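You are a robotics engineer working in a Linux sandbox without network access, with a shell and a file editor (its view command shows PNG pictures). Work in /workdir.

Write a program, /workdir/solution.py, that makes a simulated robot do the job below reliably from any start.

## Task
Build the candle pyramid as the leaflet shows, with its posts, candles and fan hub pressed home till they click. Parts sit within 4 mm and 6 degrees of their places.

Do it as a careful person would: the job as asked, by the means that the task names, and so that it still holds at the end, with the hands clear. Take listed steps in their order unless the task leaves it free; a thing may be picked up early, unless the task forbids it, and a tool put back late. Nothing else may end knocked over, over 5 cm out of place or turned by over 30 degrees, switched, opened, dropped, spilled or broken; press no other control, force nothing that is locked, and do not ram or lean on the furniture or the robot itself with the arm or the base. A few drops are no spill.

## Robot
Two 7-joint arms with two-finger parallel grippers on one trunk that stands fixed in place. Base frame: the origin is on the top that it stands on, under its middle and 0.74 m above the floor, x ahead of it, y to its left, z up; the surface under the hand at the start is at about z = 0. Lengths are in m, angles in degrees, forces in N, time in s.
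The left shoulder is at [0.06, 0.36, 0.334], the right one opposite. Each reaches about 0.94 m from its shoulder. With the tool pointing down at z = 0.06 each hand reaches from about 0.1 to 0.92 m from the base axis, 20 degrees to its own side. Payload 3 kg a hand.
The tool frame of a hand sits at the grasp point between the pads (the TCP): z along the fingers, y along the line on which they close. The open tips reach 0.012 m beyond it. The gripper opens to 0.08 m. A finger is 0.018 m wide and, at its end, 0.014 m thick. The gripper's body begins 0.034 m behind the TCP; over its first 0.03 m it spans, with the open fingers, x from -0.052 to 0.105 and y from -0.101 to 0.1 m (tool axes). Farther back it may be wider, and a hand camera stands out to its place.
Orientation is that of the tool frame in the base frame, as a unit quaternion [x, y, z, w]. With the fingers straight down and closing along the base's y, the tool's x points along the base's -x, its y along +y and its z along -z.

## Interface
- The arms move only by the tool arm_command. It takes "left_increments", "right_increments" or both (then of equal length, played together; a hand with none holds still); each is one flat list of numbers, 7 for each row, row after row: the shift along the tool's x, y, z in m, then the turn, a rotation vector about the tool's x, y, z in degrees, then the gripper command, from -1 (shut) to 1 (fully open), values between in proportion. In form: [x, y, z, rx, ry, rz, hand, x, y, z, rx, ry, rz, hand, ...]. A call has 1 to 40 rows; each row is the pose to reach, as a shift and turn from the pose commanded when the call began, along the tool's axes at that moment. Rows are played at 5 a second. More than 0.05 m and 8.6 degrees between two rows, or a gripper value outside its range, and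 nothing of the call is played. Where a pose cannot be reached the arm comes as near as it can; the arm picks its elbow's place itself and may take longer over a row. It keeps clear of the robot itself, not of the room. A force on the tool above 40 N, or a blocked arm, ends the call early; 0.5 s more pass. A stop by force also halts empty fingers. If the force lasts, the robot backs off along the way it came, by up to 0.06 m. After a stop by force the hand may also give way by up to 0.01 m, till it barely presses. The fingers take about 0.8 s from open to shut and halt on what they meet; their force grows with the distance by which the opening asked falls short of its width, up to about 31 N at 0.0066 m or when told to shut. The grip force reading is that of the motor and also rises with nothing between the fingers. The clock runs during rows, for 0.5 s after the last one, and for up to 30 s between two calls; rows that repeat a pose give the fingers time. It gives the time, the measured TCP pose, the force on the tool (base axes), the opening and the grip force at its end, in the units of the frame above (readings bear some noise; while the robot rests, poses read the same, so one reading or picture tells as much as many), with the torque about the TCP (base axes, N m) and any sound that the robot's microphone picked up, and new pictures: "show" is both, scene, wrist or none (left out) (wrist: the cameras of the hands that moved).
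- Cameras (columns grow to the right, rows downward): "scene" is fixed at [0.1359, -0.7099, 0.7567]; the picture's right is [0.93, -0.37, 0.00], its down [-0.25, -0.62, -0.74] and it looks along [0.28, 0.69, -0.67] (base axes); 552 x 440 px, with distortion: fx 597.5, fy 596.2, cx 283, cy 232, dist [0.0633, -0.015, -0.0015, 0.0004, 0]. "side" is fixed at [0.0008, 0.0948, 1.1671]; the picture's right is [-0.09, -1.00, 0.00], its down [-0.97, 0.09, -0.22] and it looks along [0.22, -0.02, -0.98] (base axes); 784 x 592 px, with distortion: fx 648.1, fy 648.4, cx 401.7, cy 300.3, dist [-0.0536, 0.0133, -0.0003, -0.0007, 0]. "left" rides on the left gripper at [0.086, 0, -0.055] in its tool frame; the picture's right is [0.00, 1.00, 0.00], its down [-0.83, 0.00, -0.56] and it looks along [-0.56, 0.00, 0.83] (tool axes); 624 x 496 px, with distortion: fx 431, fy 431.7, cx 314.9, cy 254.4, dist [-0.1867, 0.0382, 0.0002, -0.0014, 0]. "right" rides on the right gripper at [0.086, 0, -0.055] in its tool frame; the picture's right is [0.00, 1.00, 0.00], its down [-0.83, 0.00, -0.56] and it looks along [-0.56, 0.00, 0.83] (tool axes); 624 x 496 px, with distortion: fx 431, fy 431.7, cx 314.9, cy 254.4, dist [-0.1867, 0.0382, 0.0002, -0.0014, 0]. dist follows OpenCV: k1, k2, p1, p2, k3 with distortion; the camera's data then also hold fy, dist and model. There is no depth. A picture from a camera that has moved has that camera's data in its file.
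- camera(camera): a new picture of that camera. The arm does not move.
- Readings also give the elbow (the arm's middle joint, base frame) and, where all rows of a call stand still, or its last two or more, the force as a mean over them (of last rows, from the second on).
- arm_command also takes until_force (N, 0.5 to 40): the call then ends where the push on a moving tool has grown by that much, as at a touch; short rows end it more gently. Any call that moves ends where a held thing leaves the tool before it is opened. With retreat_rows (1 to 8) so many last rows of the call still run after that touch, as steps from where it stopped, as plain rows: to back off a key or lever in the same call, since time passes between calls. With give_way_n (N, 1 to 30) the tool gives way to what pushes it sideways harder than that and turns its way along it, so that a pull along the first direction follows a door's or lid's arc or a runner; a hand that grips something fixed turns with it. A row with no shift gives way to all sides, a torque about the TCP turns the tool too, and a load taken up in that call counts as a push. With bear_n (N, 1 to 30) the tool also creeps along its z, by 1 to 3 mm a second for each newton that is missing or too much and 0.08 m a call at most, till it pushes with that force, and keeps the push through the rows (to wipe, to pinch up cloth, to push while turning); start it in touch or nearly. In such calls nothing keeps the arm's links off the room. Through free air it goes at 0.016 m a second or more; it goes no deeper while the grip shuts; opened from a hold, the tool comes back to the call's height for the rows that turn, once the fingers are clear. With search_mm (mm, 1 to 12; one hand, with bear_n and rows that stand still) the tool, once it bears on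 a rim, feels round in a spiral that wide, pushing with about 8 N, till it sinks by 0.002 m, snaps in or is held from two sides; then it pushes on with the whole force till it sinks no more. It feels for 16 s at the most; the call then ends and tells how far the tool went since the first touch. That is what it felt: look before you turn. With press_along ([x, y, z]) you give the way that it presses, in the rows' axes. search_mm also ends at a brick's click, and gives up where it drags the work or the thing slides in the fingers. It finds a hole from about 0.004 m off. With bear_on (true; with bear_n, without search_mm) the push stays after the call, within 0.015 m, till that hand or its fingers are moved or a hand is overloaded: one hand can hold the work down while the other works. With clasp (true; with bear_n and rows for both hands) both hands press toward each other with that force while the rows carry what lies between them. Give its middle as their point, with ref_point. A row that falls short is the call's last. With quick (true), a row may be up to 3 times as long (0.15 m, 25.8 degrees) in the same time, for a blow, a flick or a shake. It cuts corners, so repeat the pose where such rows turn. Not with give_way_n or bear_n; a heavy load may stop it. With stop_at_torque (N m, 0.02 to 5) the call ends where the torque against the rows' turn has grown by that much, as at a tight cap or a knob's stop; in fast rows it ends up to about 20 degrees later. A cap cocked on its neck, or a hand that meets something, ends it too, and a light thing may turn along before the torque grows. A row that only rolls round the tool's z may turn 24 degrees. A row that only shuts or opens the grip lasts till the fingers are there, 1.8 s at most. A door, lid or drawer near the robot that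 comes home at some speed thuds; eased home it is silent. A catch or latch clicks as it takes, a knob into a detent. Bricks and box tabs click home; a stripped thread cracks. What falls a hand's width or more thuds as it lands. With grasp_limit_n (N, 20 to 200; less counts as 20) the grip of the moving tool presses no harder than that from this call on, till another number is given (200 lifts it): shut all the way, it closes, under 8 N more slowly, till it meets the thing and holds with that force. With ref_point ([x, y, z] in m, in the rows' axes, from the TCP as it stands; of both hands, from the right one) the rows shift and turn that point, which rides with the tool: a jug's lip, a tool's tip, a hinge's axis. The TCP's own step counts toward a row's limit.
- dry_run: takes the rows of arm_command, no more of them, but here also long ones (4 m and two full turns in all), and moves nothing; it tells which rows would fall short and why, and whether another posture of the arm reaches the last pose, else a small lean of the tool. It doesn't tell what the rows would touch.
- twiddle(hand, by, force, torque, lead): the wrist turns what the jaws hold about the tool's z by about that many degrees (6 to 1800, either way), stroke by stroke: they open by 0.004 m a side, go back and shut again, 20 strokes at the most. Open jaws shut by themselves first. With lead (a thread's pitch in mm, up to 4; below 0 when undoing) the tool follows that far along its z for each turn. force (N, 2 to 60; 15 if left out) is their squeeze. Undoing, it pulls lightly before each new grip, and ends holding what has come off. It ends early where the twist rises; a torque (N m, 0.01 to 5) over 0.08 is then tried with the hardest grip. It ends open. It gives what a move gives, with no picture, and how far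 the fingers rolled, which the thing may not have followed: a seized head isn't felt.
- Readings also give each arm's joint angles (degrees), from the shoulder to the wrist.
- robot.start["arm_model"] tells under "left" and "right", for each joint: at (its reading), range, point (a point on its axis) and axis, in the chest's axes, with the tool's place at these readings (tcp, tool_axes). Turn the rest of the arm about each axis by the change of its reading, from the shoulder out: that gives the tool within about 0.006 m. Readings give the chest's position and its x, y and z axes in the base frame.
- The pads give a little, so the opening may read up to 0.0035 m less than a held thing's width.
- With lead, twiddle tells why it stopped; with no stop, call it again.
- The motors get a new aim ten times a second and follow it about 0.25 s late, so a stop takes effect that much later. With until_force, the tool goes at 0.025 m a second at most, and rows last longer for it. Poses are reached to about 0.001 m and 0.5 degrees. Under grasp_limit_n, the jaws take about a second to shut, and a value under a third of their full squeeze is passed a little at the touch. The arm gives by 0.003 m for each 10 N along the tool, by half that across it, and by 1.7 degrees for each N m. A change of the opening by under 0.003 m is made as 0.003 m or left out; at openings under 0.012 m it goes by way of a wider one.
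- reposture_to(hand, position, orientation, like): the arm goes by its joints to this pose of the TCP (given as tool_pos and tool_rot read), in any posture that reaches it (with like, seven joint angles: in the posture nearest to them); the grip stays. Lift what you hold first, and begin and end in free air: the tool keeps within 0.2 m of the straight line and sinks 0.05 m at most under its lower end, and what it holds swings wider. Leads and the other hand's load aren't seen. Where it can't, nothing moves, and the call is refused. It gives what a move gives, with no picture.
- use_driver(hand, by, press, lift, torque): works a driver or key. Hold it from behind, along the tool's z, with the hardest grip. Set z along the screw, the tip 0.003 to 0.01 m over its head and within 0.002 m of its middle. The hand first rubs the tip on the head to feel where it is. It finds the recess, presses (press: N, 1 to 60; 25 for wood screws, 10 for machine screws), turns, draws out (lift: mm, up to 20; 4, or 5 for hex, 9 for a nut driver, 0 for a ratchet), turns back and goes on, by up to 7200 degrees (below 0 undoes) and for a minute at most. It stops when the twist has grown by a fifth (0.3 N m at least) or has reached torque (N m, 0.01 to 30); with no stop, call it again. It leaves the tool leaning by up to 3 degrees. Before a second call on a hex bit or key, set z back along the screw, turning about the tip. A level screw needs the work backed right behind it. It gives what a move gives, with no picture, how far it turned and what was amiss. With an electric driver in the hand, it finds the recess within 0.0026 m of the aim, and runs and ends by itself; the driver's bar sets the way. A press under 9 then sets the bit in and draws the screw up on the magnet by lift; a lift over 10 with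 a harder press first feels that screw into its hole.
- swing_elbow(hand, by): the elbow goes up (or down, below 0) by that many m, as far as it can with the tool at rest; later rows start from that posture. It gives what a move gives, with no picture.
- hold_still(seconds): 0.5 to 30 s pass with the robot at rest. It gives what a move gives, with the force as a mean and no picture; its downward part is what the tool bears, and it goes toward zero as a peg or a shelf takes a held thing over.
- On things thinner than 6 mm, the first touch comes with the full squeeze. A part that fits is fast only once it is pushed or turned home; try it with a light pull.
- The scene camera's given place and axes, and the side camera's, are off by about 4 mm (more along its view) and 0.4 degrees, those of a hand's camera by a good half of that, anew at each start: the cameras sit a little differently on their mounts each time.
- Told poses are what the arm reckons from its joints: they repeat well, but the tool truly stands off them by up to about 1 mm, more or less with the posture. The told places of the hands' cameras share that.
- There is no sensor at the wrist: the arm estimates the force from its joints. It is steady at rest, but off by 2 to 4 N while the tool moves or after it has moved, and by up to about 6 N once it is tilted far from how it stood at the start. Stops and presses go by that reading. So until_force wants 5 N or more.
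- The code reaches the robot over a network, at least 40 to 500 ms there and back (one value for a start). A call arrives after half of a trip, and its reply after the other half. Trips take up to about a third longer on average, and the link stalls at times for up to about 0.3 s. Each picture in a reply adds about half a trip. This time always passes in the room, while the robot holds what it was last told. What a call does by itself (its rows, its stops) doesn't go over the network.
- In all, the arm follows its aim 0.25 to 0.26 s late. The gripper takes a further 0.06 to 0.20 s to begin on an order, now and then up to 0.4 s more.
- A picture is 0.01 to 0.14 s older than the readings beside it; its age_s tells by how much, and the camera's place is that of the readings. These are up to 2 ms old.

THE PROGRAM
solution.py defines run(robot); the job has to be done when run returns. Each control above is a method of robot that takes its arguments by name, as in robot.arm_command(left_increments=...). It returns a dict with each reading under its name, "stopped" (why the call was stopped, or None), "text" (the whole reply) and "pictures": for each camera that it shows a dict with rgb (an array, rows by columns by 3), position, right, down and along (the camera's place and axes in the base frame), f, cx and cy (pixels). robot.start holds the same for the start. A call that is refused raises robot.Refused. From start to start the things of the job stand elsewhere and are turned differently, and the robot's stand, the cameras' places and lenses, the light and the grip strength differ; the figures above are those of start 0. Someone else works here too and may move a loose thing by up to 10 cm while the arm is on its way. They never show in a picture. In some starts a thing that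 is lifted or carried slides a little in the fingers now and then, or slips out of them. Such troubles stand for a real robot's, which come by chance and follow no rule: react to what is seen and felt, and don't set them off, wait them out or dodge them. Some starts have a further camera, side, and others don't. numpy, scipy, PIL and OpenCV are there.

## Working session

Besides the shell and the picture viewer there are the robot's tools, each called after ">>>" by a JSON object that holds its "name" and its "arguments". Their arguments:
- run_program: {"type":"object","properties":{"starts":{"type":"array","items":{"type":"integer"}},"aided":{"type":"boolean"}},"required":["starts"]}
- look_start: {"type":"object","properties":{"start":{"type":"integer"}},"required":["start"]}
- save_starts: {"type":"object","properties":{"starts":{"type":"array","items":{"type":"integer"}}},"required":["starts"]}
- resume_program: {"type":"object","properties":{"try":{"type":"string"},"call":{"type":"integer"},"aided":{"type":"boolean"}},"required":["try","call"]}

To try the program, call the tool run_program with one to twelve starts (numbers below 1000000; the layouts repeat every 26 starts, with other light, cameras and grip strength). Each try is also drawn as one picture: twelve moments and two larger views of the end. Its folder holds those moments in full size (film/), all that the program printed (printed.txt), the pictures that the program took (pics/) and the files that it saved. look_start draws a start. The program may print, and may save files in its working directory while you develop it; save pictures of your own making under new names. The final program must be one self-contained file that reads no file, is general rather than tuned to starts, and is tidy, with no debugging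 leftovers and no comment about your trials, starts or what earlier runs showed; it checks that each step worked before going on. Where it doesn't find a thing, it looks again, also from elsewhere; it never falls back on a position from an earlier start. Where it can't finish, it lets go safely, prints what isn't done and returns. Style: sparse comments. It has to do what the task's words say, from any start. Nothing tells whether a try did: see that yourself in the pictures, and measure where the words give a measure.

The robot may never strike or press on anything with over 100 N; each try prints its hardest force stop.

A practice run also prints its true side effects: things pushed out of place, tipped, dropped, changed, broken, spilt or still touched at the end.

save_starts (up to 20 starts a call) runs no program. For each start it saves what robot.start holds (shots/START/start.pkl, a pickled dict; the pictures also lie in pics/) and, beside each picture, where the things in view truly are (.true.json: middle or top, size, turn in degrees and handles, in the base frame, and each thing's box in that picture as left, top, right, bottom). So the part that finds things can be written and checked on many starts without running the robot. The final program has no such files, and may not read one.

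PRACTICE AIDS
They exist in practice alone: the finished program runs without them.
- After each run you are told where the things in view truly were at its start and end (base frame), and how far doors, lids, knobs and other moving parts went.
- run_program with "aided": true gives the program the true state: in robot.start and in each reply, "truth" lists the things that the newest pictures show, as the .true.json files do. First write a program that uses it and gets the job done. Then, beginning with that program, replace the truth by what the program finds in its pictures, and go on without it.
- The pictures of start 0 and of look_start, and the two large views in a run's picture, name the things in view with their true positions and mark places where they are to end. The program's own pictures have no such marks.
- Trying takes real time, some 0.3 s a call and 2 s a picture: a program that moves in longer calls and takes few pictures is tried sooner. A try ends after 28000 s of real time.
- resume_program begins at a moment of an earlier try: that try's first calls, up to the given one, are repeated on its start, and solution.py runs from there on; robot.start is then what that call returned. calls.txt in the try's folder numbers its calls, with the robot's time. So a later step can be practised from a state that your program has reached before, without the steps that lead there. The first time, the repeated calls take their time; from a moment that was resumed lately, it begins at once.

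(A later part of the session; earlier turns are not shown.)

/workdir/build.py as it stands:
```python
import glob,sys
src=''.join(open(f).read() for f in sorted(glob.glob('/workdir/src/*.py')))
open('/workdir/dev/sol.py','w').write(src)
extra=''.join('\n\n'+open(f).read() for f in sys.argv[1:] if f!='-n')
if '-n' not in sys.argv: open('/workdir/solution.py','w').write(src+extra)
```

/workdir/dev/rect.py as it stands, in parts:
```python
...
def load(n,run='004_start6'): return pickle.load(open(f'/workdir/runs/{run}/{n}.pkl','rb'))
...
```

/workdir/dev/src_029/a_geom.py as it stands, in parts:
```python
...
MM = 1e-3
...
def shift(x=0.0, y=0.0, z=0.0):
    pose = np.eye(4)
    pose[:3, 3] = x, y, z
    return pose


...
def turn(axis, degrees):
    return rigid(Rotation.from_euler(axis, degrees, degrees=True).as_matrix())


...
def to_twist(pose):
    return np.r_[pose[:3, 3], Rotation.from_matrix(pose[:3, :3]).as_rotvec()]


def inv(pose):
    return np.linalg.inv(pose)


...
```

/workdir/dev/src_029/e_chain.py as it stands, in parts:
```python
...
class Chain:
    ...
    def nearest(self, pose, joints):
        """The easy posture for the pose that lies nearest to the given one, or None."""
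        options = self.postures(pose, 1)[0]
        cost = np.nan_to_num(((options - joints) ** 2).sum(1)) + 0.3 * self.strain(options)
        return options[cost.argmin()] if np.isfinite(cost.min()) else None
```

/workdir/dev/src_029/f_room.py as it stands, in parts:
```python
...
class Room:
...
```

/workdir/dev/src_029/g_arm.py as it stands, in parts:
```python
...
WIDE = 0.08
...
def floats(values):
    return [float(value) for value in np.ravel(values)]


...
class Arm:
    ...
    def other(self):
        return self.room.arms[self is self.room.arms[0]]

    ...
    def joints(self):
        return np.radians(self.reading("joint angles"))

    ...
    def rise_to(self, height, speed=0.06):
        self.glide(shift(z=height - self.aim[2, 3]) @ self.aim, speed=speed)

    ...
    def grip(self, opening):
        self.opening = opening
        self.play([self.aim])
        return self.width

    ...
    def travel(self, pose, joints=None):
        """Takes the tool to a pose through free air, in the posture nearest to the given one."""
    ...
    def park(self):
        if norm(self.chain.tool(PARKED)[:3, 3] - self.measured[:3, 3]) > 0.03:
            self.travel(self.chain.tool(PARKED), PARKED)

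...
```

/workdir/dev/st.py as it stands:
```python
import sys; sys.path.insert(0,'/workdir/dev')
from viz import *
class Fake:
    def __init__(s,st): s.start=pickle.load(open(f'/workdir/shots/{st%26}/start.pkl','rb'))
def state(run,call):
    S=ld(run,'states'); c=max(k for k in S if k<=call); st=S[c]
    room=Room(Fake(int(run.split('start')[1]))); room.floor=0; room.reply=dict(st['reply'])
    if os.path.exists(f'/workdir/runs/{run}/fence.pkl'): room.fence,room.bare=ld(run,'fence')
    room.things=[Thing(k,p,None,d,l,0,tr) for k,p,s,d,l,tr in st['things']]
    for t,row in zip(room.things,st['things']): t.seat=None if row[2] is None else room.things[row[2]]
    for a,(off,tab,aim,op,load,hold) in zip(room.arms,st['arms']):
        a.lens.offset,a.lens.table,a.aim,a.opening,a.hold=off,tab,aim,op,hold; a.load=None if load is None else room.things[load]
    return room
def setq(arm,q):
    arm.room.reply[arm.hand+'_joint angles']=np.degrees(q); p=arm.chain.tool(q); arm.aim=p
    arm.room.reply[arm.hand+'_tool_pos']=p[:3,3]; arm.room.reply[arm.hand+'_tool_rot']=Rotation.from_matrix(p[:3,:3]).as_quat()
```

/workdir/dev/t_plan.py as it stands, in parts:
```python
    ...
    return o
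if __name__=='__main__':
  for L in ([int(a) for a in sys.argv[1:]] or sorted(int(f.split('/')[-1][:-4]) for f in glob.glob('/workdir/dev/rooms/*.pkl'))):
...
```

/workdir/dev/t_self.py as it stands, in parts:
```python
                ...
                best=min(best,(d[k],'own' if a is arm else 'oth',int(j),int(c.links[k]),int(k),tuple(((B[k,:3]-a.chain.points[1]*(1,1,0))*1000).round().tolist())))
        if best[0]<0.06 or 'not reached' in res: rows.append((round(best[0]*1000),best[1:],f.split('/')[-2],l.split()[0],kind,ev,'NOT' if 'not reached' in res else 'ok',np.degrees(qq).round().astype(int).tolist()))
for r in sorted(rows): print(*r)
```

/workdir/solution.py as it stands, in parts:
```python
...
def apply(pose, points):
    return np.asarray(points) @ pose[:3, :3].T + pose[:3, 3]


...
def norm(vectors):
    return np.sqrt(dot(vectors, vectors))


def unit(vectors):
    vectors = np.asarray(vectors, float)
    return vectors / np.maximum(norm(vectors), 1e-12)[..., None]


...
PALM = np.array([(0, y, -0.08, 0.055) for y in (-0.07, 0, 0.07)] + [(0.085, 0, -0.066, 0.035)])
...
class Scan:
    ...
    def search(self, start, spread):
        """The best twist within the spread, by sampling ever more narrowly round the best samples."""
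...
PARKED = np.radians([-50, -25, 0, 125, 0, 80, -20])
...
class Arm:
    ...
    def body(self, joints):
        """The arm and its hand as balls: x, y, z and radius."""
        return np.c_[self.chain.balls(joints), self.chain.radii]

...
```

```bash
cd /workdir && cat > dev/x5.py <<'EOF'
import pickle, time
def run(robot):
    room = Room(robot); L, R = room.arms
    for arm in room.arms: arm.rise_to(0.45, speed=0.24)
    rng = np.random.default_rng(int(abs(robot.start['left_tool_pos'][0]) * 1e4)); out = []
    for arm, col, spot in ((L, R, (0.33, -0.15, 0.36)), (R, R, (0.4, -0.3, 0.36))):
        arm.other.park(); arm.grip(0.028)
        best = min(((abs(np.degrees(q[6]) + 45), k, p, q) for k in range(0, 360, 20) if (q := arm.chain.nearest(p := shift(*spot) @ turn('ZY', (k, 180)), np.radians([-30 * arm.side, 20, 0, 110, 0, 60, -45]))) is not None), key=lambda r: r[:2])
        arm.travel(best[2], best[3]); print(arm.hand, np.degrees(arm.joints).round(), np.degrees(arm.chain.limits).round().tolist())
        foot = col.chain.points[1] * (1, 1, 0); t0 = time.time(); n = 0
        while time.time() - t0 < BUDGET and n < COUNT:
            beta = rng.uniform(-10, 100) if arm is L else rng.uniform(-60, 90)
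            z = rng.choice([0.02, 0.02, 0.02, 0.06, 0.14])
            rot = turn('z', beta) @ turn('y', rng.uniform(0, 40)) @ turn('x', rng.uniform(-20, 20)) @ turn('ZY', (rng.uniform(0, 360), 180))
            rs = np.r_[0.3, np.linspace(0.24, 0.06, 37)]
            poses = [shift(*foot) @ turn('z', beta) @ shift(r, 0, z) @ turn('z', -beta) @ rot for r in rs]
            q = arm.chain.nearest(poses[20], arm.joints)
            if q is None or abs(q[6] - arm.joints[6]) > 2.5 or abs(q[4]) > 1.6: continue
            tw = np.array([to_twist(inv(arm.aim) @ p) for p in poses])
            rows = np.c_[tw[:, :3], np.degrees(tw[:, 3:]), np.full(len(poses), 2 * arm.opening / WIDE - 1)]
            t1 = time.time()
            try: r = robot.dry_run(**{f'{arm.hand}_increments': floats(rows)})
            except robot.Refused as e: print('REF', e); continue
            n += 1; out.append(dict(hand=arm.hand, foot=foot, poses=np.array(poses), text=r['text'], q=q, other=arm.other.joints))
            if n <= 4: print(round(time.time() - t1, 1), round(beta), z, list(r), r['text'][:1500])
            pickle.dump(out, open('dry.pkl', 'wb'))
        print(arm.hand, n, time.time() - t0)
BUDGET, COUNT = 60, 6
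EOF
python build.py dev/x5.py
```

```text
(no output)
```

>>> {"name": "run_program", "arguments": {"starts": [229], "aided": true}}

```text
start 229: the program ran to its end; ended at 24 s after 21 calls; force stops 0; side effects: none; picture: runs/030_start229/film.png
truly, at the start (base frame, m): pyramid base middle [0.383, 0.021, 0.011], turned -85.0 degrees; tree turntable middle [0.188, 0.221, 0.1], turned 72.0 degrees; three-armed bridge middle [0.367, 0.448, 0.011], turned 97.0 degrees; fan vane middle [0.315, -0.213, 0.03], turned 90.0 degrees; fan vane middle [0.385, -0.213, 0.03], turned 90.0 degrees; fan vane middle [0.529, -0.176, 0.008], turned 64.0 degrees; fan vane middle [0.283, -0.358, 0.008], turned -95.0 degrees; fan vane middle [0.205, -0.31, 0.008], turned -70.0 degrees; fan vane middle [0.51, -0.364, 0.008], turned 56.0 degrees; turned post middle [0.345, 0.275, 0.085], turned -90.0 degrees; turned post middle [0.345, 0.225, 0.085], turned -90.0 degrees; turned post middle [0.345, 0.175, 0.085], turned -90.0 degrees; candle middle [0.295, 0.275, 0.049], turned -90.0 degrees; candle middle [0.295, 0.225, 0.049], turned -90.0 degrees; candle middle [0.295, 0.175, 0.049], turned -90.0 degrees; fan hub middle [0.117, -0.122, 0.027], turned 163.0 degrees
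truly, at the end (base frame, m): pyramid base middle [0.383, 0.021, 0.011], turned -85.0 degrees; tree turntable middle [0.188, 0.221, 0.1], turned 72.0 degrees; three-armed bridge middle [0.367, 0.448, 0.011], turned 97.0 degrees; fan vane middle [0.315, -0.213, 0.03], turned 90.0 degrees; fan vane middle [0.385, -0.213, 0.03], turned 90.0 degrees; fan vane middle [0.529, -0.176, 0.008], turned 64.0 degrees; fan vane middle [0.283, -0.358, 0.008], turned -95.0 degrees; fan vane middle [0.205, -0.31, 0.008], turned -70.0 degrees; fan vane middle [0.51, -0.364, 0.008], turned 56.0 degrees; turned post middle [0.345, 0.275, 0.085], turned -90.0 degrees; turned post middle [0.345, 0.225, 0.085], turned -90.0 degrees; turned post middle [0.345, 0.175, 0.085], turned -90.0 degrees; candle middle [0.295, 0.275, 0.049], turned -90.0 degrees; candle middle [0.295, 0.225, 0.049], turned -90.0 degrees; candle middle [0.295, 0.175, 0.049], turned -90.0 degrees; fan hub middle [0.117, -0.122, 0.027], turned 163.0 degrees
short by 0.006 m and 1.0 degrees; no clear posture reaches the last pose from here)
0.9 20 0.02 ['stopped', 'text', 'left hand would fall short', 'truth', 'pictures'] left hand would fall short: row 17, 18, 19, 20, 21, 22, 23, 24, 25, 26, 27, 28, 29, 30, 31, 32, 33, 34, 35, 36, 37, 38 (row 17: the arm would meet the robot's body; short by 0.007 m and 0.0 degrees; no clear posture reaches the last pose from here)
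1.1 -2 0.02 ['stopped', 'text', 'left hand would fall short', 'truth', 'pictures'] left hand would fall short: row 22, 23, 24, 25, 26, 27, 28, 29, 30, 31, 32, 33, 34, 35, 36, 37, 38 (row 22: the arm would meet the robot's body; short by 0.006 m and 0.0 degrees; no clear posture reaches the last pose from here)
0.6 38 0.14 ['stopped', 'text', 'left hand would fall short', 'truth', 'pictures'] left hand would fall short: row 25, 26, 27, 28, 29, 30, 31, 32, 33, 34, 35, 36, 37, 38 (row 25: the arm would meet the robot's body; short by 0.005 m and 0.0 degrees; no clear posture reaches the last pose from here)
left 6 5.83267617225647
right [ 17. -38.  -6. 150.  -4.  68. -46.] [[-164.0, 164.0], [-99.0, 99.0], [-164.0, 164.0], [14.0, 174.0], [-164.0, 164.0], [-33.0, 138.0], [-209.0, 119.0]]
0.7 39 0.02 ['stopped', 'text', 'right hand would fall short', 'truth', 'pictures'] right hand would fall short: row 18, 19, 20, 21, 22, 23, 24, 25, 26, 27, 28, 29, 30, 31, 32, 33, 34, 35, 36, 37, 38 (row 18: the arm would meet the robot's body; short by 0.007 m and 0.0 degrees; no clear posture reaches the last pose from here)
0.9 -60 0.14 ['stopped', 'text', 'right hand would fall short', 'truth', 'pictures'] right hand would fall short: row 24, 25, 26, 27, 28, 29, 30, 31, 32, 33, 34, 35, 36, 37, 38 (row 24: joint 4, 7 at its end (1 is at the shoulder); short by 0.007 m and 0.0 degrees; no clear posture reaches the last pose from here)
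0.7 -20 0.14 ['stopped', 'text', 'right hand would fall short', 'truth', 'pictures'] right hand would fall short: row 23, 24, 25, 26, 27, 28, 29, 30, 31, 32, 33, 34, 35, 36, 37, 38 (row 23: the arm would meet the robot's body; short by 0.006 m and 0.0 degrees; no clear posture reaches the last pose from here)
0.7 -59 0.14 ['stopped', 'text', 'right hand would fall short', 'truth', 'pictures'] right hand would fall short: row 24, 25, 26, 27, 28, 29, 30, 31, 32, 33, 34, 35, 36, 37, 38 (row 24: the arm would meet the robot's body; short by 0.006 m and 0.0 degrees; no clear posture reaches the last pose from here)
right 6 4.714901447296143
```

```bash
cd /workdir && sed -i 's/^BUDGET, COUNT = .*/BUDGET, COUNT = 240, 300/; s/if n <= 4: print/if n <= 0: print/' dev/x5.py && python build.py dev/x5.py
```

```text
(no output)
```

>>> {"name": "run_program", "arguments": {"starts": [229,219], "aided": true}}

```text
start 229: the program ran to its end; ended at 166 s after 409 calls; force stops 0; side effects: none; picture: runs/031_start229/film.png
truly, at the start (base frame, m): pyramid base middle [0.383, 0.021, 0.011], turned -85.0 degrees; tree turntable middle [0.188, 0.221, 0.1], turned 72.0 degrees; three-armed bridge middle [0.367, 0.448, 0.011], turned 97.0 degrees; fan vane middle [0.315, -0.213, 0.03], turned 90.0 degrees; fan vane middle [0.385, -0.213, 0.03], turned 90.0 degrees; fan vane middle [0.529, -0.176, 0.008], turned 64.0 degrees; fan vane middle [0.283, -0.358, 0.008], turned -95.0 degrees; fan vane middle [0.205, -0.31, 0.008], turned -70.0 degrees; fan vane middle [0.51, -0.364, 0.008], turned 56.0 degrees; turned post middle [0.345, 0.275, 0.085], turned -90.0 degrees; turned post middle [0.345, 0.225, 0.085], turned -90.0 degrees; turned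 post middle [0.345, 0.175, 0.085], turned -90.0 degrees; candle middle [0.295, 0.275, 0.049], turned -90.0 degrees; candle middle [0.295, 0.225, 0.049], turned -90.0 degrees; candle middle [0.295, 0.175, 0.049], turned -90.0 degrees; fan hub middle [0.117, -0.122, 0.027], turned 163.0 degrees
truly, at the end (base frame, m): pyramid base middle [0.383, 0.021, 0.011], turned -85.0 degrees; tree turntable middle [0.188, 0.221, 0.1], turned 72.0 degrees; three-armed bridge middle [0.367, 0.448, 0.011], turned 97.0 degrees; fan vane middle [0.315, -0.213, 0.03], turned 90.0 degrees; fan vane middle [0.385, -0.213, 0.03], turned 90.0 degrees; fan vane middle [0.529, -0.176, 0.008], turned 64.0 degrees; fan vane middle [0.283, -0.358, 0.008], turned -95.0 degrees; fan vane middle [0.205, -0.31, 0.008], turned -70.0 degrees; fan vane middle [0.51, -0.364, 0.008], turned 56.0 degrees; turned post middle [0.345, 0.275, 0.085], turned -90.0 degrees; turned post middle [0.345, 0.225, 0.085], turned -90.0 degrees; turned post middle [0.345, 0.175, 0.085], turned -90.0 degrees; candle middle [0.295, 0.275, 0.049], turned -90.0 degrees; candle middle [0.295, 0.225, 0.049], turned -90.0 degrees; candle middle [0.295, 0.175, 0.049], turned -90.0 degrees; fan hub middle [0.117, -0.122, 0.027], turned 163.0 degrees
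left [ 17.   6.  47. 110.  -5.  67. -35.] [[-164.0, 164.0], [-99.0, 99.0], [-164.0, 164.0], [14.0, 174.0], [-164.0, 164.0], [-33.0, 138.0], [-209.0, 119.0]]
left 194 240.76823616027832
right [ 17. -38.  -6. 150.  -4.  68. -46.] [[-164.0, 164.0], [-99.0, 99.0], [-164.0, 164.0], [14.0, 174.0], [-164.0, 164.0], [-33.0, 138.0], [-209.0, 119.0]]
right 206 240.2602322101593

start 219: the program ran to its end; ended at 71 s after 467 calls; force stops 0; side effects: none; picture: runs/031_start219/film.png
truly, at the start (base frame, m): pyramid base middle [0.392, 0.012, 0.011], turned -2.0 degrees; tree turntable middle [0.438, 0.221, 0.104], turned -77.0 degrees; three-armed bridge middle [0.257, 0.411, 0.011], turned 24.0 degrees; fan vane middle [0.387, -0.174, 0.008], turned -20.0 degrees; fan vane middle [0.167, -0.04, 0.008], turned 161.0 degrees; fan vane middle [0.507, -0.177, 0.008], turned 47.0 degrees; fan vane middle [0.272, -0.412, 0.008], turned -179.0 degrees; fan vane middle [0.432, -0.375, 0.03], turned -76.0 degrees; fan vane middle [0.557, -0.355, 0.008], turned -51.0 degrees; turned post middle [0.365, 0.281, 0.085], turned -97.0 degrees; turned post middle [0.359, 0.231, 0.085], turned -97.0 degrees; turned post middle [0.353, 0.181, 0.085], turned -97.0 degrees; candle middle [0.316, 0.287, 0.049], turned -97.0 degrees; candle middle [0.309, 0.237, 0.049], turned -97.0 degrees; candle middle [0.303, 0.188, 0.049], turned -97.0 degrees; fan hub middle [0.172, -0.251, 0.027], turned -159.0 degrees
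truly, at the end (base frame, m): pyramid base middle [0.392, 0.012, 0.011], turned -2.0 degrees; tree turntable middle [0.438, 0.221, 0.104], turned -77.0 degrees; three-armed bridge middle [0.257, 0.411, 0.011], turned 24.0 degrees; fan vane middle [0.387, -0.174, 0.008], turned -20.0 degrees; fan vane middle [0.167, -0.04, 0.008], turned 161.0 degrees; fan vane middle [0.507, -0.177, 0.008], turned 47.0 degrees; fan vane middle [0.272, -0.412, 0.008], turned -179.0 degrees; fan vane middle [0.432, -0.375, 0.03], turned -76.0 degrees; fan vane middle [0.557, -0.355, 0.008], turned -51.0 degrees; turned post middle [0.365, 0.281, 0.085], turned -97.0 degrees; turned post middle [0.359, 0.231, 0.085], turned -97.0 degrees; turned post middle [0.353, 0.181, 0.085], turned -97.0 degrees; candle middle [0.316, 0.287, 0.049], turned -97.0 degrees; candle middle [0.309, 0.237, 0.049], turned -97.0 degrees; candle middle [0.303, 0.188, 0.049], turned -97.0 degrees; fan hub middle [0.172, -0.251, 0.027], turned -159.0 degrees
left [ 22.   5.  42. 109.  -4.  67. -35.] [[-164.0, 164.0], [-99.0, 99.0], [-164.0, 164.0], [14.0, 174.0], [-164.0, 164.0], [-33.0, 138.0], [-209.0, 119.0]]
left 219 240.17049765586853
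right [ 18. -38.  -6. 150.  -4.  68. -46.] [[-164.0, 164.0], [-99.0, 99.0], [-164.0, 164.0], [14.0, 174.0], [-164.0, 164.0], [-33.0, 138.0], [-209.0, 119.0]]
right 239 240.18771314620972
```

```bash
cd /workdir && python build.py && cat > dev/t_dry.py <<'EOF'
from st import *
import re,collections
D=sum((pickle.load(open(f,'rb')) for f in glob.glob('/workdir/runs/031_*/dry.pkl')),[])
room=Room(Fake(229)); why=collections.Counter(); P=[];H=[];Q=[]
for d in D:
    m=re.search(r'\(row (\d+): (.*?); short by ([\d.]+) m and ([\d.]+) deg',d['text'])
    why[(d['hand'],m and re.sub(r'\d','N',m[2]))]+=1
    if not m or 'body' not in m[2] or int(m[1])<4 or float(m[3])>0.011: continue
    k=int(m[1])-1; p=d['poses'][k]; out=unit(d['poses'][1][:3,3]-d['poses'][2][:3,3])
    P.append(shift(*(out*float(m[3])-d['foot']))@p); H.append(d['hand']=='right'); Q.append(d)
P=np.array(P);H=np.array(H)
if __name__=='__main__':
    for k,v in why.most_common(): print(v,k)
    c=room.arms[1].chain; foot=c.points[1]*(1,1,0); print(foot,D[0]['foot'],D[-1]['foot'])
    B=room.arms[1].body(PARKED)[c.links<=0]; B[:,:3]-=foot
    g=np.array([(norm(apply(p,PALM[:,:3])[:,None]-B[:,:3])-PALM[:,3:]-B[:,3]) for p in P])
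    print(len(P),np.percentile(g.min((1,2))*1000,[0,5,25,50,75,95,100]))
    import matplotlib
EOF
cd dev && python t_dry.py
```

```text
398 ('right', "the arm would meet the robot's body")
319 ('left', "the arm would meet the robot's body")
51 ('left', 'the arm would meet the other arm')
42 ('left', 'the arm is stretched')
30 ('right', 'joint N, N at its end (N is at the shoulder)')
17 ('right', 'joint N at its end (N is at the shoulder)')
1 ('left', 'joint N at its end (N is at the shoulder)')
[ 0.06 -0.36  0.  ] [ 0.06 -0.36  0.  ] [ 0.06 -0.36  0.  ]
638 [-12.75   6.57  20.46  26.67  31.12  42.5   85.69]Traceback (most recent call last):
  File "/workdir/dev/t_dry.py", line 18, in <module>
    import matplotlib
ModuleNotFoundError: No module named 'matplotlib'
```

```bash
cd /workdir/dev && sed -i '/import matplotlib/d' t_dry.py && cat > t_dry2.py <<'EOF'
from t_dry import *
from scipy.optimize import least_squares
np.set_printoptions(precision=0,suppress=True,linewidth=200)
R=P[:,:3,:3];T=P[:,:3,3]*1000
def gaps(h,c):
    w=np.einsum('nij,kj->nki',R,h[:,:3])+T[:,None]
    return np.linalg.norm(w[:,:,None]-c[:,:3],axis=-1)-h[:,3:]-c[:,3]
h0=np.array([(0,-70,-80,55),(0,0,-80,55),(0,70,-80,55),(85,0,-66,35),(0,0,-15,25),(-40,0,-62,30),(0,0,-160,55.)])
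c0=np.array([(0,-30,30,88),(0,30,30,88),(-90,30,30,88),(0,0,90,84),(0,0,140,84),(0,0,190,84),(0,0,250,84),(0,0,334,84.)])
best=None;rng=np.random.default_rng(0)
x0=np.r_[h0.ravel(),c0.ravel()]
def un(x): return x[:h0.size].reshape(-1,4),x[h0.size:].reshape(-1,4)
for it in range(8):
    r=least_squares(lambda x:np.r_[gaps(*un(x)).min((1,2)),(x-x0)*0.03],x0+rng.normal(0,8*(it>0),x0.shape),loss='cauchy',f_scale=2,max_nfev=60)
    print(r.cost)
    if best is None or r.cost<best.cost: best=r
h,c=un(best.x); g=gaps(h,c); m=g.min((1,2)); a=g.reshape(len(g),-1).argmin(1)
print(np.c_[h,np.bincount(a//len(c),minlength=len(h))]); print(np.c_[c,np.bincount(a%len(c),minlength=len(c))])
print(np.percentile(m,[0,2,5,10,25,50,75,90,95,100]).round(1).tolist())
for hand in (0,1): print(hand,np.percentile(m[H==hand],[0,2,5,10,25,50,75,90,95,100]).round(1).tolist())
for k in np.argsort(-abs(m))[:30]: print(m[k].round(),H[k],T[k],a[k]//len(c),a[k]%len(c),np.degrees(Q[k]['q']),Q[k]['text'].split('(')[1][:90])
EOF
python t_dry2.py
```

```text
833.9822056086545
827.952670805942
938.3007580944732
1644.6768080306495
853.2178486233715
810.8089036939512
811.1088766847982
948.9762016667469
[[   0.  -79.  -54.   38.  153.]
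 [   1.   -0.  -80.   53.    0.]
 [  -0.   78.  -55.   39.  183.]
 [  84.    0.  -63.   32.  154.]
 [  -2.    1.    5.   36.   72.]
 [  -5.   -0.  -61.   62.   76.]
 [   0.   -1. -158.   53.    0.]]
[[-10. -18.  32.  64.   0.]
 [  6.   7.  95.  85. 354.]
 [-90.  23.  33.  79.   1.]
 [ -4.   3.  95.  81.   0.]
 [ -3.  -1. 140.  79.   1.]
 [  6.   6. 129.  85. 248.]
 [ 17.   4. 381. 140.  34.]
 [ -1.   1. 337.  87.   0.]]
[-27.7, -9.2, -4.5, -2.4, -1.0, 0.1, 0.9, 2.3, 4.8, 53.6]
0 [-14.0, -10.9, -4.9, -2.6, -1.1, -0.0, 0.8, 1.9, 3.3, 28.1]
1 [-27.7, -7.5, -3.9, -2.2, -1.0, 0.1, 0.9, 2.5, 7.6, 53.6]
54.0 True [190. -77.  60.] 0 5 [ 86.  78. -76. 171.  80. 101.  61.] row 10: the arm would meet the robot's body; short by 0.005 m and 0.0 degrees; no clear po
43.0 True [ 132. -154.   60.] 0 5 [ 73.  94. -71. 171.  85. 111.  45.] row 10: the arm would meet the robot's body; short by 0.003 m and 0.0 degrees; no clear po
42.0 True [150. -79.  60.] 0 1 [-130.   80.   76.  171.  -83.  107. -147.] row 17: the arm would meet the robot's body; short by 0.005 m and 0.0 degrees; no clear po
39.0 True [152. -59.  60.] 4 1 [-133.   62.   77.  171.  -70.   81. -146.] row 18: the arm would meet the robot's body; short by 0.003 m and 0.0 degrees; no clear po
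37.0 True [ 125. -147.   20.] 0 5 [ 15.  25. -56. 171.  63.  48.  57.] row 13: the arm would meet the robot's body; short by 0.008 m and 0.0 degrees; no clear po
35.0 True [174. -63.  60.] 0 5 [103.  88. -72. 171.  82. 105.  72.] row 14: the arm would meet the robot's body; short by 0.005 m and 0.0 degrees; no clear po
30.0 True [ 141. -122.   20.] 0 1 [ 50.  33. -58. 171.  54.  43.  80.] row 14: the arm would meet the robot's body; short by 0.006 m and 0.0 degrees; no clear po
28.0 False [111. 207.  20.] 3 1 [  44.   48.   39.  113.  -64.   37. -160.] row 4: the arm would meet the robot's body; short by 0.005 m and 0.0 degrees; no clear pos
-28.0 True [109.  53.  60.] 3 5 [-85.  50.  77. 171. -61.  69.  54.] row 27: the arm would meet the robot's body; short by 0.006 m and 0.0 degrees; no clear po
27.0 True [ 116. -143.   60.] 0 5 [ 67.  51. -75. 171.  58.  67.  62.] row 14: the arm would meet the robot's body; short by 0.004 m and 0.0 degrees; no clear po
26.0 True [ 113. -140.   20.] 0 5 [ 11.  21. -51. 171.  51.  42.  64.] row 15: the arm would meet the robot's body; short by 0.005 m and 0.0 degrees; no clear po
20.0 True [ 148. -101.   20.] 0 1 [ 58.  32. -55. 171.  46.  41.  86.] row 15: the arm would meet the robot's body; short by 0.004 m and 0.0 degrees; no clear po
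18.0 True [ 114. -104.   20.] 0 1 [ 18.  21. -47. 169.  39.  42.  95.] row 20: the arm would meet the robot's body; short by 0.004 m and 0.0 degrees; no clear po
18.0 True [  98. -130.   20.] 0 1 [ 28.  28. -52. 169.  38.  43.  94.] row 19: the arm would meet the robot's body; short by 0.008 m and 0.0 degrees; no clear po
17.0 True [145. -68.  20.] 0 5 [ 16.  17. -36. 170.  36.  41.  86.] row 19: the arm would meet the robot's body; short by 0.005 m and 0.0 degrees; no clear po
16.0 True [153. -25. 140.] 3 6 [ 66. -78. -83. 171. -61. 111.  28.] row 20: the arm would meet the robot's body; short by 0.005 m and 0.0 degrees; no clear po
15.0 True [150. -61. 140.] 0 6 [-87. -53.  76. 171.  46.  88.  52.] row 19: the arm would meet the robot's body; short by 0.007 m and 0.0 degrees; no clear po
-14.0 False [ 46. 110. 140.] 4 5 [ 27.  34.  53. 128.  -2.  19. -42.] row 27: the arm would meet the robot's body; short by 0.004 m and 0.0 degrees; no clear po
13.0 True [ 118. -100.   60.] 0 5 [ 78.  59. -75. 171.  65.  75.  88.] row 20: the arm would meet the robot's body; short by 0.005 m and 0.0 degrees; no clear po
-13.0 False [118.   5. 140.] 4 5 [  37.   54.   46.   90.   -7.   42. -101.] row 27: the arm would meet the robot's body; short by 0.003 m and 0.0 degrees; no clear po
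13.0 True [127. -89. 140.] 0 6 [-96. -55.  77. 171.  45.  87.  57.] row 20: the arm would meet the robot's body; short by 0.005 m and 0.0 degrees; no clear po
-13.0 True [ 96. -60. 140.] 3 6 [ 22. -69. -85. 171. -50.  93.  50.] row 28: the arm would meet the robot's body; short by 0.003 m and 0.0 degrees; no clear po
-12.0 False [ 52. 109. 140.] 4 5 [ 42.  26.  38. 134. -17.   2. -41.] row 27: the arm would meet the robot's body; short by 0.006 m and 0.0 degrees; no clear po
-12.0 True [ 89. -68. 140.] 3 6 [ 22. -56. -78. 171. -45.  87.  43.] row 29: the arm would meet the robot's body; short by 0.007 m and 0.0 degrees; no clear po
-12.0 False [ 92.  75. 140.] 4 5 [ 46.  38.  28. 102.  30.  55.  92.] row 27: the arm would meet the robot's body; short by 0.004 m and 0.0 degrees; no clear po
-11.0 True [114.  33. 140.] 4 5 [-44. -51.  76. 171.  42.  85. -31.] row 27: the arm would meet the robot's body; short by 0.004 m and 0.0 degrees; no clear po
-11.0 False [ 26. 115. 140.] 4 5 [  12.   53.   61.  131.  -62.    8. -153.] row 27: the arm would meet the robot's body; short by 0.003 m and 0.0 degrees; no clear po
-11.0 True [ 47. 109. 140.] 4 5 [  3. -73.  83. 171.  56. 101. -55.] row 27: the arm would meet the robot's body; short by 0.004 m and 0.0 degrees; no clear po
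-11.0 False [ 95.  80. 140.] 3 6 [ 48.  34.  27. 108.  28.  45.  79.] row 26: the arm would meet the robot's body; short by 0.004 m and 0.0 degrees; no clear po
-11.0 False [ 30. 115. 140.] 4 5 [  22.   43.   50.  129.  -78.   -2. -138.] row 27: the arm would meet the robot's body; short by 0.004 m and 0.0 degrees; no clear po
```

```bash
cd /workdir/dev && python - <<'EOF'
s=open('t_self.py').read()
s=s.replace("        if best[0]<0.06 or","""        h=np.array([(0,-79,-54,38.5),(0,79,-54,38.5),(84,0,-63,32),(0,0,5,36),(-5,0,-61,62)]); w=apply(tool,h[:,:3]*MM)/MM
        G=np.array([norm(w-(a.chain.points[1]*(1,1,0)/MM+(6,6,z)))-85-h[:,3] for a in room.arms for z in (95,112,130)])
        best=(G.min()*MM,round(best[0]*1000),int(G.min(0).argmin()))+best[1:]
        if best[0]<0.03 or""")
open('t_self2.py','w').write(s)
EOF
timeout 550 python t_self2.py 027 028 029 2>&1 | cut -c1-220
```

```text
-15 (25, 4, 'own', 1, 7, 29, (107.0, 103.0, 101.0)) 029_start229 2097.0 vane  NOT [58, 23, 16, 169, 120, -13, 99]
-10 (30, 4, 'own', 4, 7, 29, (140.0, -48.0, 103.0)) 028_start202 1133.9 vane  NOT [-42, 20, 1, 165, -147, -5, -59]
-9 (30, 4, 'own', 4, 7, 29, (140.0, -48.0, 103.0)) 028_start202 1286.7 vane  NOT [-41, 20, 0, 166, -146, -5, -60]
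-7 (39, 4, 'oth', 1, 7, 29, (127.0, 99.0, 102.0)) 029_start229 2013.1 vane  NOT [40, 53, 38, 111, -7, 16, -85]
-6 (34, 4, 'oth', 1, 7, 29, (116.0, 115.0, 92.0)) 029_start229 2176.2 vane  NOT [43, 53, 37, 117, 1, -5, -94]
-5 (37, 4, 'own', 4, 7, 29, (155.0, -18.0, 98.0)) 028_start202 1185.4 vane  NOT [13, 26, 5, 162, 141, -14, 68]
-4 (25, 2, 'oth', 5, 7, 31, (59.0, 107.0, 121.0)) 029_start229 2430.7 vane  NOT [42, 52, 37, 107, 12, 23, 50]
-4 (28, 0, 'oth', 5, 7, 28, (142.0, 31.0, 118.0)) 027_start177 1336.6 vane  NOT [46, 54, 30, 93, 5, 48, 24]
-4 (38, 4, 'own', 4, 7, 29, (156.0, -18.0, 98.0)) 028_start202 1335.2 vane  NOT [11, 26, 7, 161, 140, -14, 69]
-3 (26, 0, 'oth', 4, 7, 28, (145.0, 4.0, 97.0)) 029_start229 1593.4 vane  NOT [48, 60, 30, 84, 15, 60, 38]
-2 (27, 0, 'oth', 4, 7, 28, (146.0, 4.0, 97.0)) 029_start229 1284.1 vane  NOT [48, 60, 29, 85, 17, 59, 37]
-2 (27, 0, 'oth', 4, 7, 28, (146.0, 4.0, 98.0)) 029_start229 1437.3 vane  NOT [48, 60, 30, 85, 16, 59, 37]
-2 (28, 0, 'oth', 4, 7, 28, (146.0, 5.0, 97.0)) 029_start229 1360.3 vane  NOT [48, 60, 30, 85, 17, 59, 37]
-2 (28, 0, 'oth', 4, 7, 28, (146.0, 5.0, 97.0)) 029_start229 1513.3 vane  NOT [47, 60, 30, 85, 16, 59, 37]
-2 (33, 4, 'oth', 1, 7, 29, (122.0, 105.0, 91.0)) 027_start177 2102.1 vane  NOT [48, 49, 30, 109, -22, 22, -49]
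-1 (27, 2, 'oth', 5, 7, 31, (102.0, 73.0, 135.0)) 029_start229 2262.3 vane  NOT [53, 65, 24, 72, 22, 76, 47]
-1 (38, 4, 'own', 0, 7, 30, (122.0, -100.0, 108.0)) 028_start202 1088.2 vane  NOT [-30, 26, 30, 162, 136, -15, 72]
-1 (38, 4, 'own', 0, 7, 30, (123.0, -100.0, 107.0)) 028_start202 1040.3 vane  NOT [-30, 26, 31, 162, 136, -16, 72]
-1 (38, 4, 'own', 0, 7, 30, (123.0, -100.0, 108.0)) 028_start202 1236.5 vane  NOT [10, 26, -35, 162, -137, -16, -39]
3 (28, 0, 'oth', 1, 7, 28, (87.0, 123.0, 111.0)) 027_start177 1427.4 vane  ok [46, 48, 30, 114, 5, 6, -34]
4 (24, 1, 'oth', 1, 7, 30, (66.0, 141.0, 100.0)) 029_start229 1763.0 vane  NOT [28, 66, 56, 115, 34, -11, 97]
4 (24, 1, 'oth', 1, 7, 30, (66.0, 141.0, 100.0)) 029_start229 1929.0 vane  NOT [28, 66, 56, 115, 34, -11, 97]
4 (24, 1, 'oth', 1, 7, 30, (66.0, 141.0, 101.0)) 029_start229 1845.3 vane  NOT [28, 66, 55, 115, 34, -10, 97]
4 (26, 1, 'oth', 4, 7, 30, (143.0, 20.0, 110.0)) 028_start206 1373.8 vane  ok [46, 54, 31, 93, -26, 44, -135]
4 (26, 2, 'own', 4, 7, 28, (141.0, -32.0, 100.0)) 028_start183 1187.9 vane  ok [-5, 26, -6, 157, -145, -17, -193]
5 (24, 1, 'oth', 1, 7, 30, (66.0, 141.0, 100.0)) 029_start229 1676.7 vane  NOT [28, 66, 55, 115, 34, -10, 97]
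6 (29, 2, 'own', 4, 7, 28, (132.0, -66.0, 97.0)) 029_start224 1228.2 vane  ok [-35, 24, 7, 158, -148, -12, -194]
6 (30, 2, 'own', 5, 7, 31, (127.0, -21.0, 130.0)) 028_start202 1384.1 vane  ok [-73, 22, 42, 167, -25, 46, 29]
7 (25, 2, 'oth', 1, 7, 30, (110.0, 112.0, 85.0)) 028_start206 1154.5 vane  ok [47, 53, 26, 102, -52, 13, -190]
8 (30, 0, 'oth', 1, 7, 28, (92.0, 117.0, 116.0)) 029_start229 1156.1 vane  ok [43, 52, 34, 103, -17, 31, -29]
9 (40, 0, 'oth', 10, 5, 24, (155.0, 136.0, 255.0)) 029_start229 2344.2 vane  NOT [42, 54, 34, 101, 31, 38, 30]
10 (32, 2, 'own', 5, 7, 31, (111.0, -68.0, 125.0)) 028_start201 1256.7 vane  ok [-14, 19, -10, 165, 5, 46, -11]
11 (52, 4, 'oth', 1, 7, 28, (71.0, 169.0, 110.0)) 029_start219 675.1 hub  ok [46, 44, 30, 115, -23, 19, -41]
12 (28, 1, 'oth', 4, 7, 30, (144.0, -17.0, 112.0)) 028_start183 1123.4 vane F NOT [43, 60, 38, 89, -33, 43, -110]
12 (28, 1, 'oth', 4, 7, 30, (145.0, -17.0, 112.0)) 028_start183 1051.7 vane F NOT [43, 60, 39, 89, -33, 43, -110]
12 (41, 4, 'own', 0, 7, 30, (143.0, -73.0, 97.0)) 029_start224 1316.3 vane  ok [-44, 18, 21, 166, -154, 2, -28]
14 (14, 1, 'oth', 8, 5, 24, (141.0, -108.0, 260.0)) 027_start169 529.6 candle  ok [44, 63, 38, 82, -14, 30, -56]
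14 (32, 1, 'oth', 5, 7, 30, (86.0, 122.0, 123.0)) 029_start231 1071.3 vane  ok [40, 53, 38, 99, -19, 55, -190]
18 (35, 0, 'oth', 4, 7, 28, (153.0, 9.0, 106.0)) 028_start206 1283.1 vane  NOT [48, 53, 30, 94, -30, 42, 65]
18 (45, 0, 'oth', 5, 7, 28, (139.0, 83.0, 116.0)) 028_start196 1115.9 vane  ok [44, 54, 31, 94, -19, 40, -15]
20 (36, 4, 'oth', 8, 5, 24, (107.0, -173.0, 271.0)) 029_start224 548.3 candle  ok [41, 51, 38, 100, -26, 33, -48]
20 (54, 4, 'oth', 1, 7, 28, (43.0, 183.0, 108.0)) 027_start166 760.1 hub  ok [49, 41, 26, 122, -28, 11, -21]
20 (57, 4, 'oth', 1, 7, 29, (114.0, 145.0, 108.0)) 027_start166 717.0 hub F NOT [45, 42, 31, 119, -16, 21, -63]
21 (34, 4, 'oth', 0, 7, 29, (6.0, -169.0, 103.0)) 027_start166 1244.8 vane  ok [47, 44, 36, 124, -54, 18, 33]
21 (46, 1, 'own', 4, 7, 30, (162.0, 16.0, 111.0)) 027_start177 1195.6 vane  ok [0, 25, -13, 154, -131, -18, 24]
22 (59, 4, 'oth', 1, 7, 29, (116.0, 146.0, 109.0)) 029_start218 808.7 hub  ok [46, 42, 30, 119, -14, 20, -64]
23 (39, 0, 'oth', 4, 7, 28, (153.0, 37.0, 94.0)) 027_start169 974.1 vane  ok [53, 59, 24, 82, -37, 33, -10]
23 (63, 4, 'oth', 5, 7, 29, (116.0, -141.0, 140.0)) 028_start201 633.4 candle  ok [46, 39, 35, 124, 21, 3, -71]
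24 (38, 0, 'own', 4, 7, 28, (153.0, 32.0, 100.0)) 029_start231 1140.2 vane  ok [26, 19, -14, 163, 146, -4, 24]
24 (42, 1, 'own', 4, 7, 30, (159.0, 27.0, 103.0)) 027_start177 1141.9 vane  ok [-36, 23, 19, 157, -140, -4, 37]
25 (39, 1, 'own', 4, 7, 30, (148.0, -53.0, 112.0)) 029_start224 1172.2 vane F NOT [-11, 22, 28, 161, 133, -13, 97]
25 (40, 1, 'own', 4, 7, 30, (148.0, -53.0, 112.0)) 029_start224 1118.1 vane F NOT [-10, 22, 26, 160, 136, -13, 94]
26 (46, 0, 'own', 1, 7, 28, (131.0, 103.0, 107.0)) 027_start166 211.2 vane  ok [49, 20, 4, 156, 134, -9, -20]
27 (47, 0, 'own', 5, 7, 28, (165.0, 16.0, 123.0)) 028_start202 895.9 vane  ok [-3, 16, 26, 159, 127, -11, -23]
29 (68, 4, 'oth', 1, 7, 29, (142.0, 132.0, 107.0)) 027_start169 605.9 hub F ok [45, 44, 30, 115, -15, 23, -64]
30 (48, 1, 'oth', 5, 7, 30, (115.0, -121.0, 142.0)) 029_start218 658.8 candle  ok [39, 49, 36, 109, -9, 12, -50]
231 (147, 2, 'own', 12, 5, 19, (292.0, -98.0, 409.0)) 027_start177 1725.9 vane F NOT [3, 22, 8, 146, -18, 16, 11]
```

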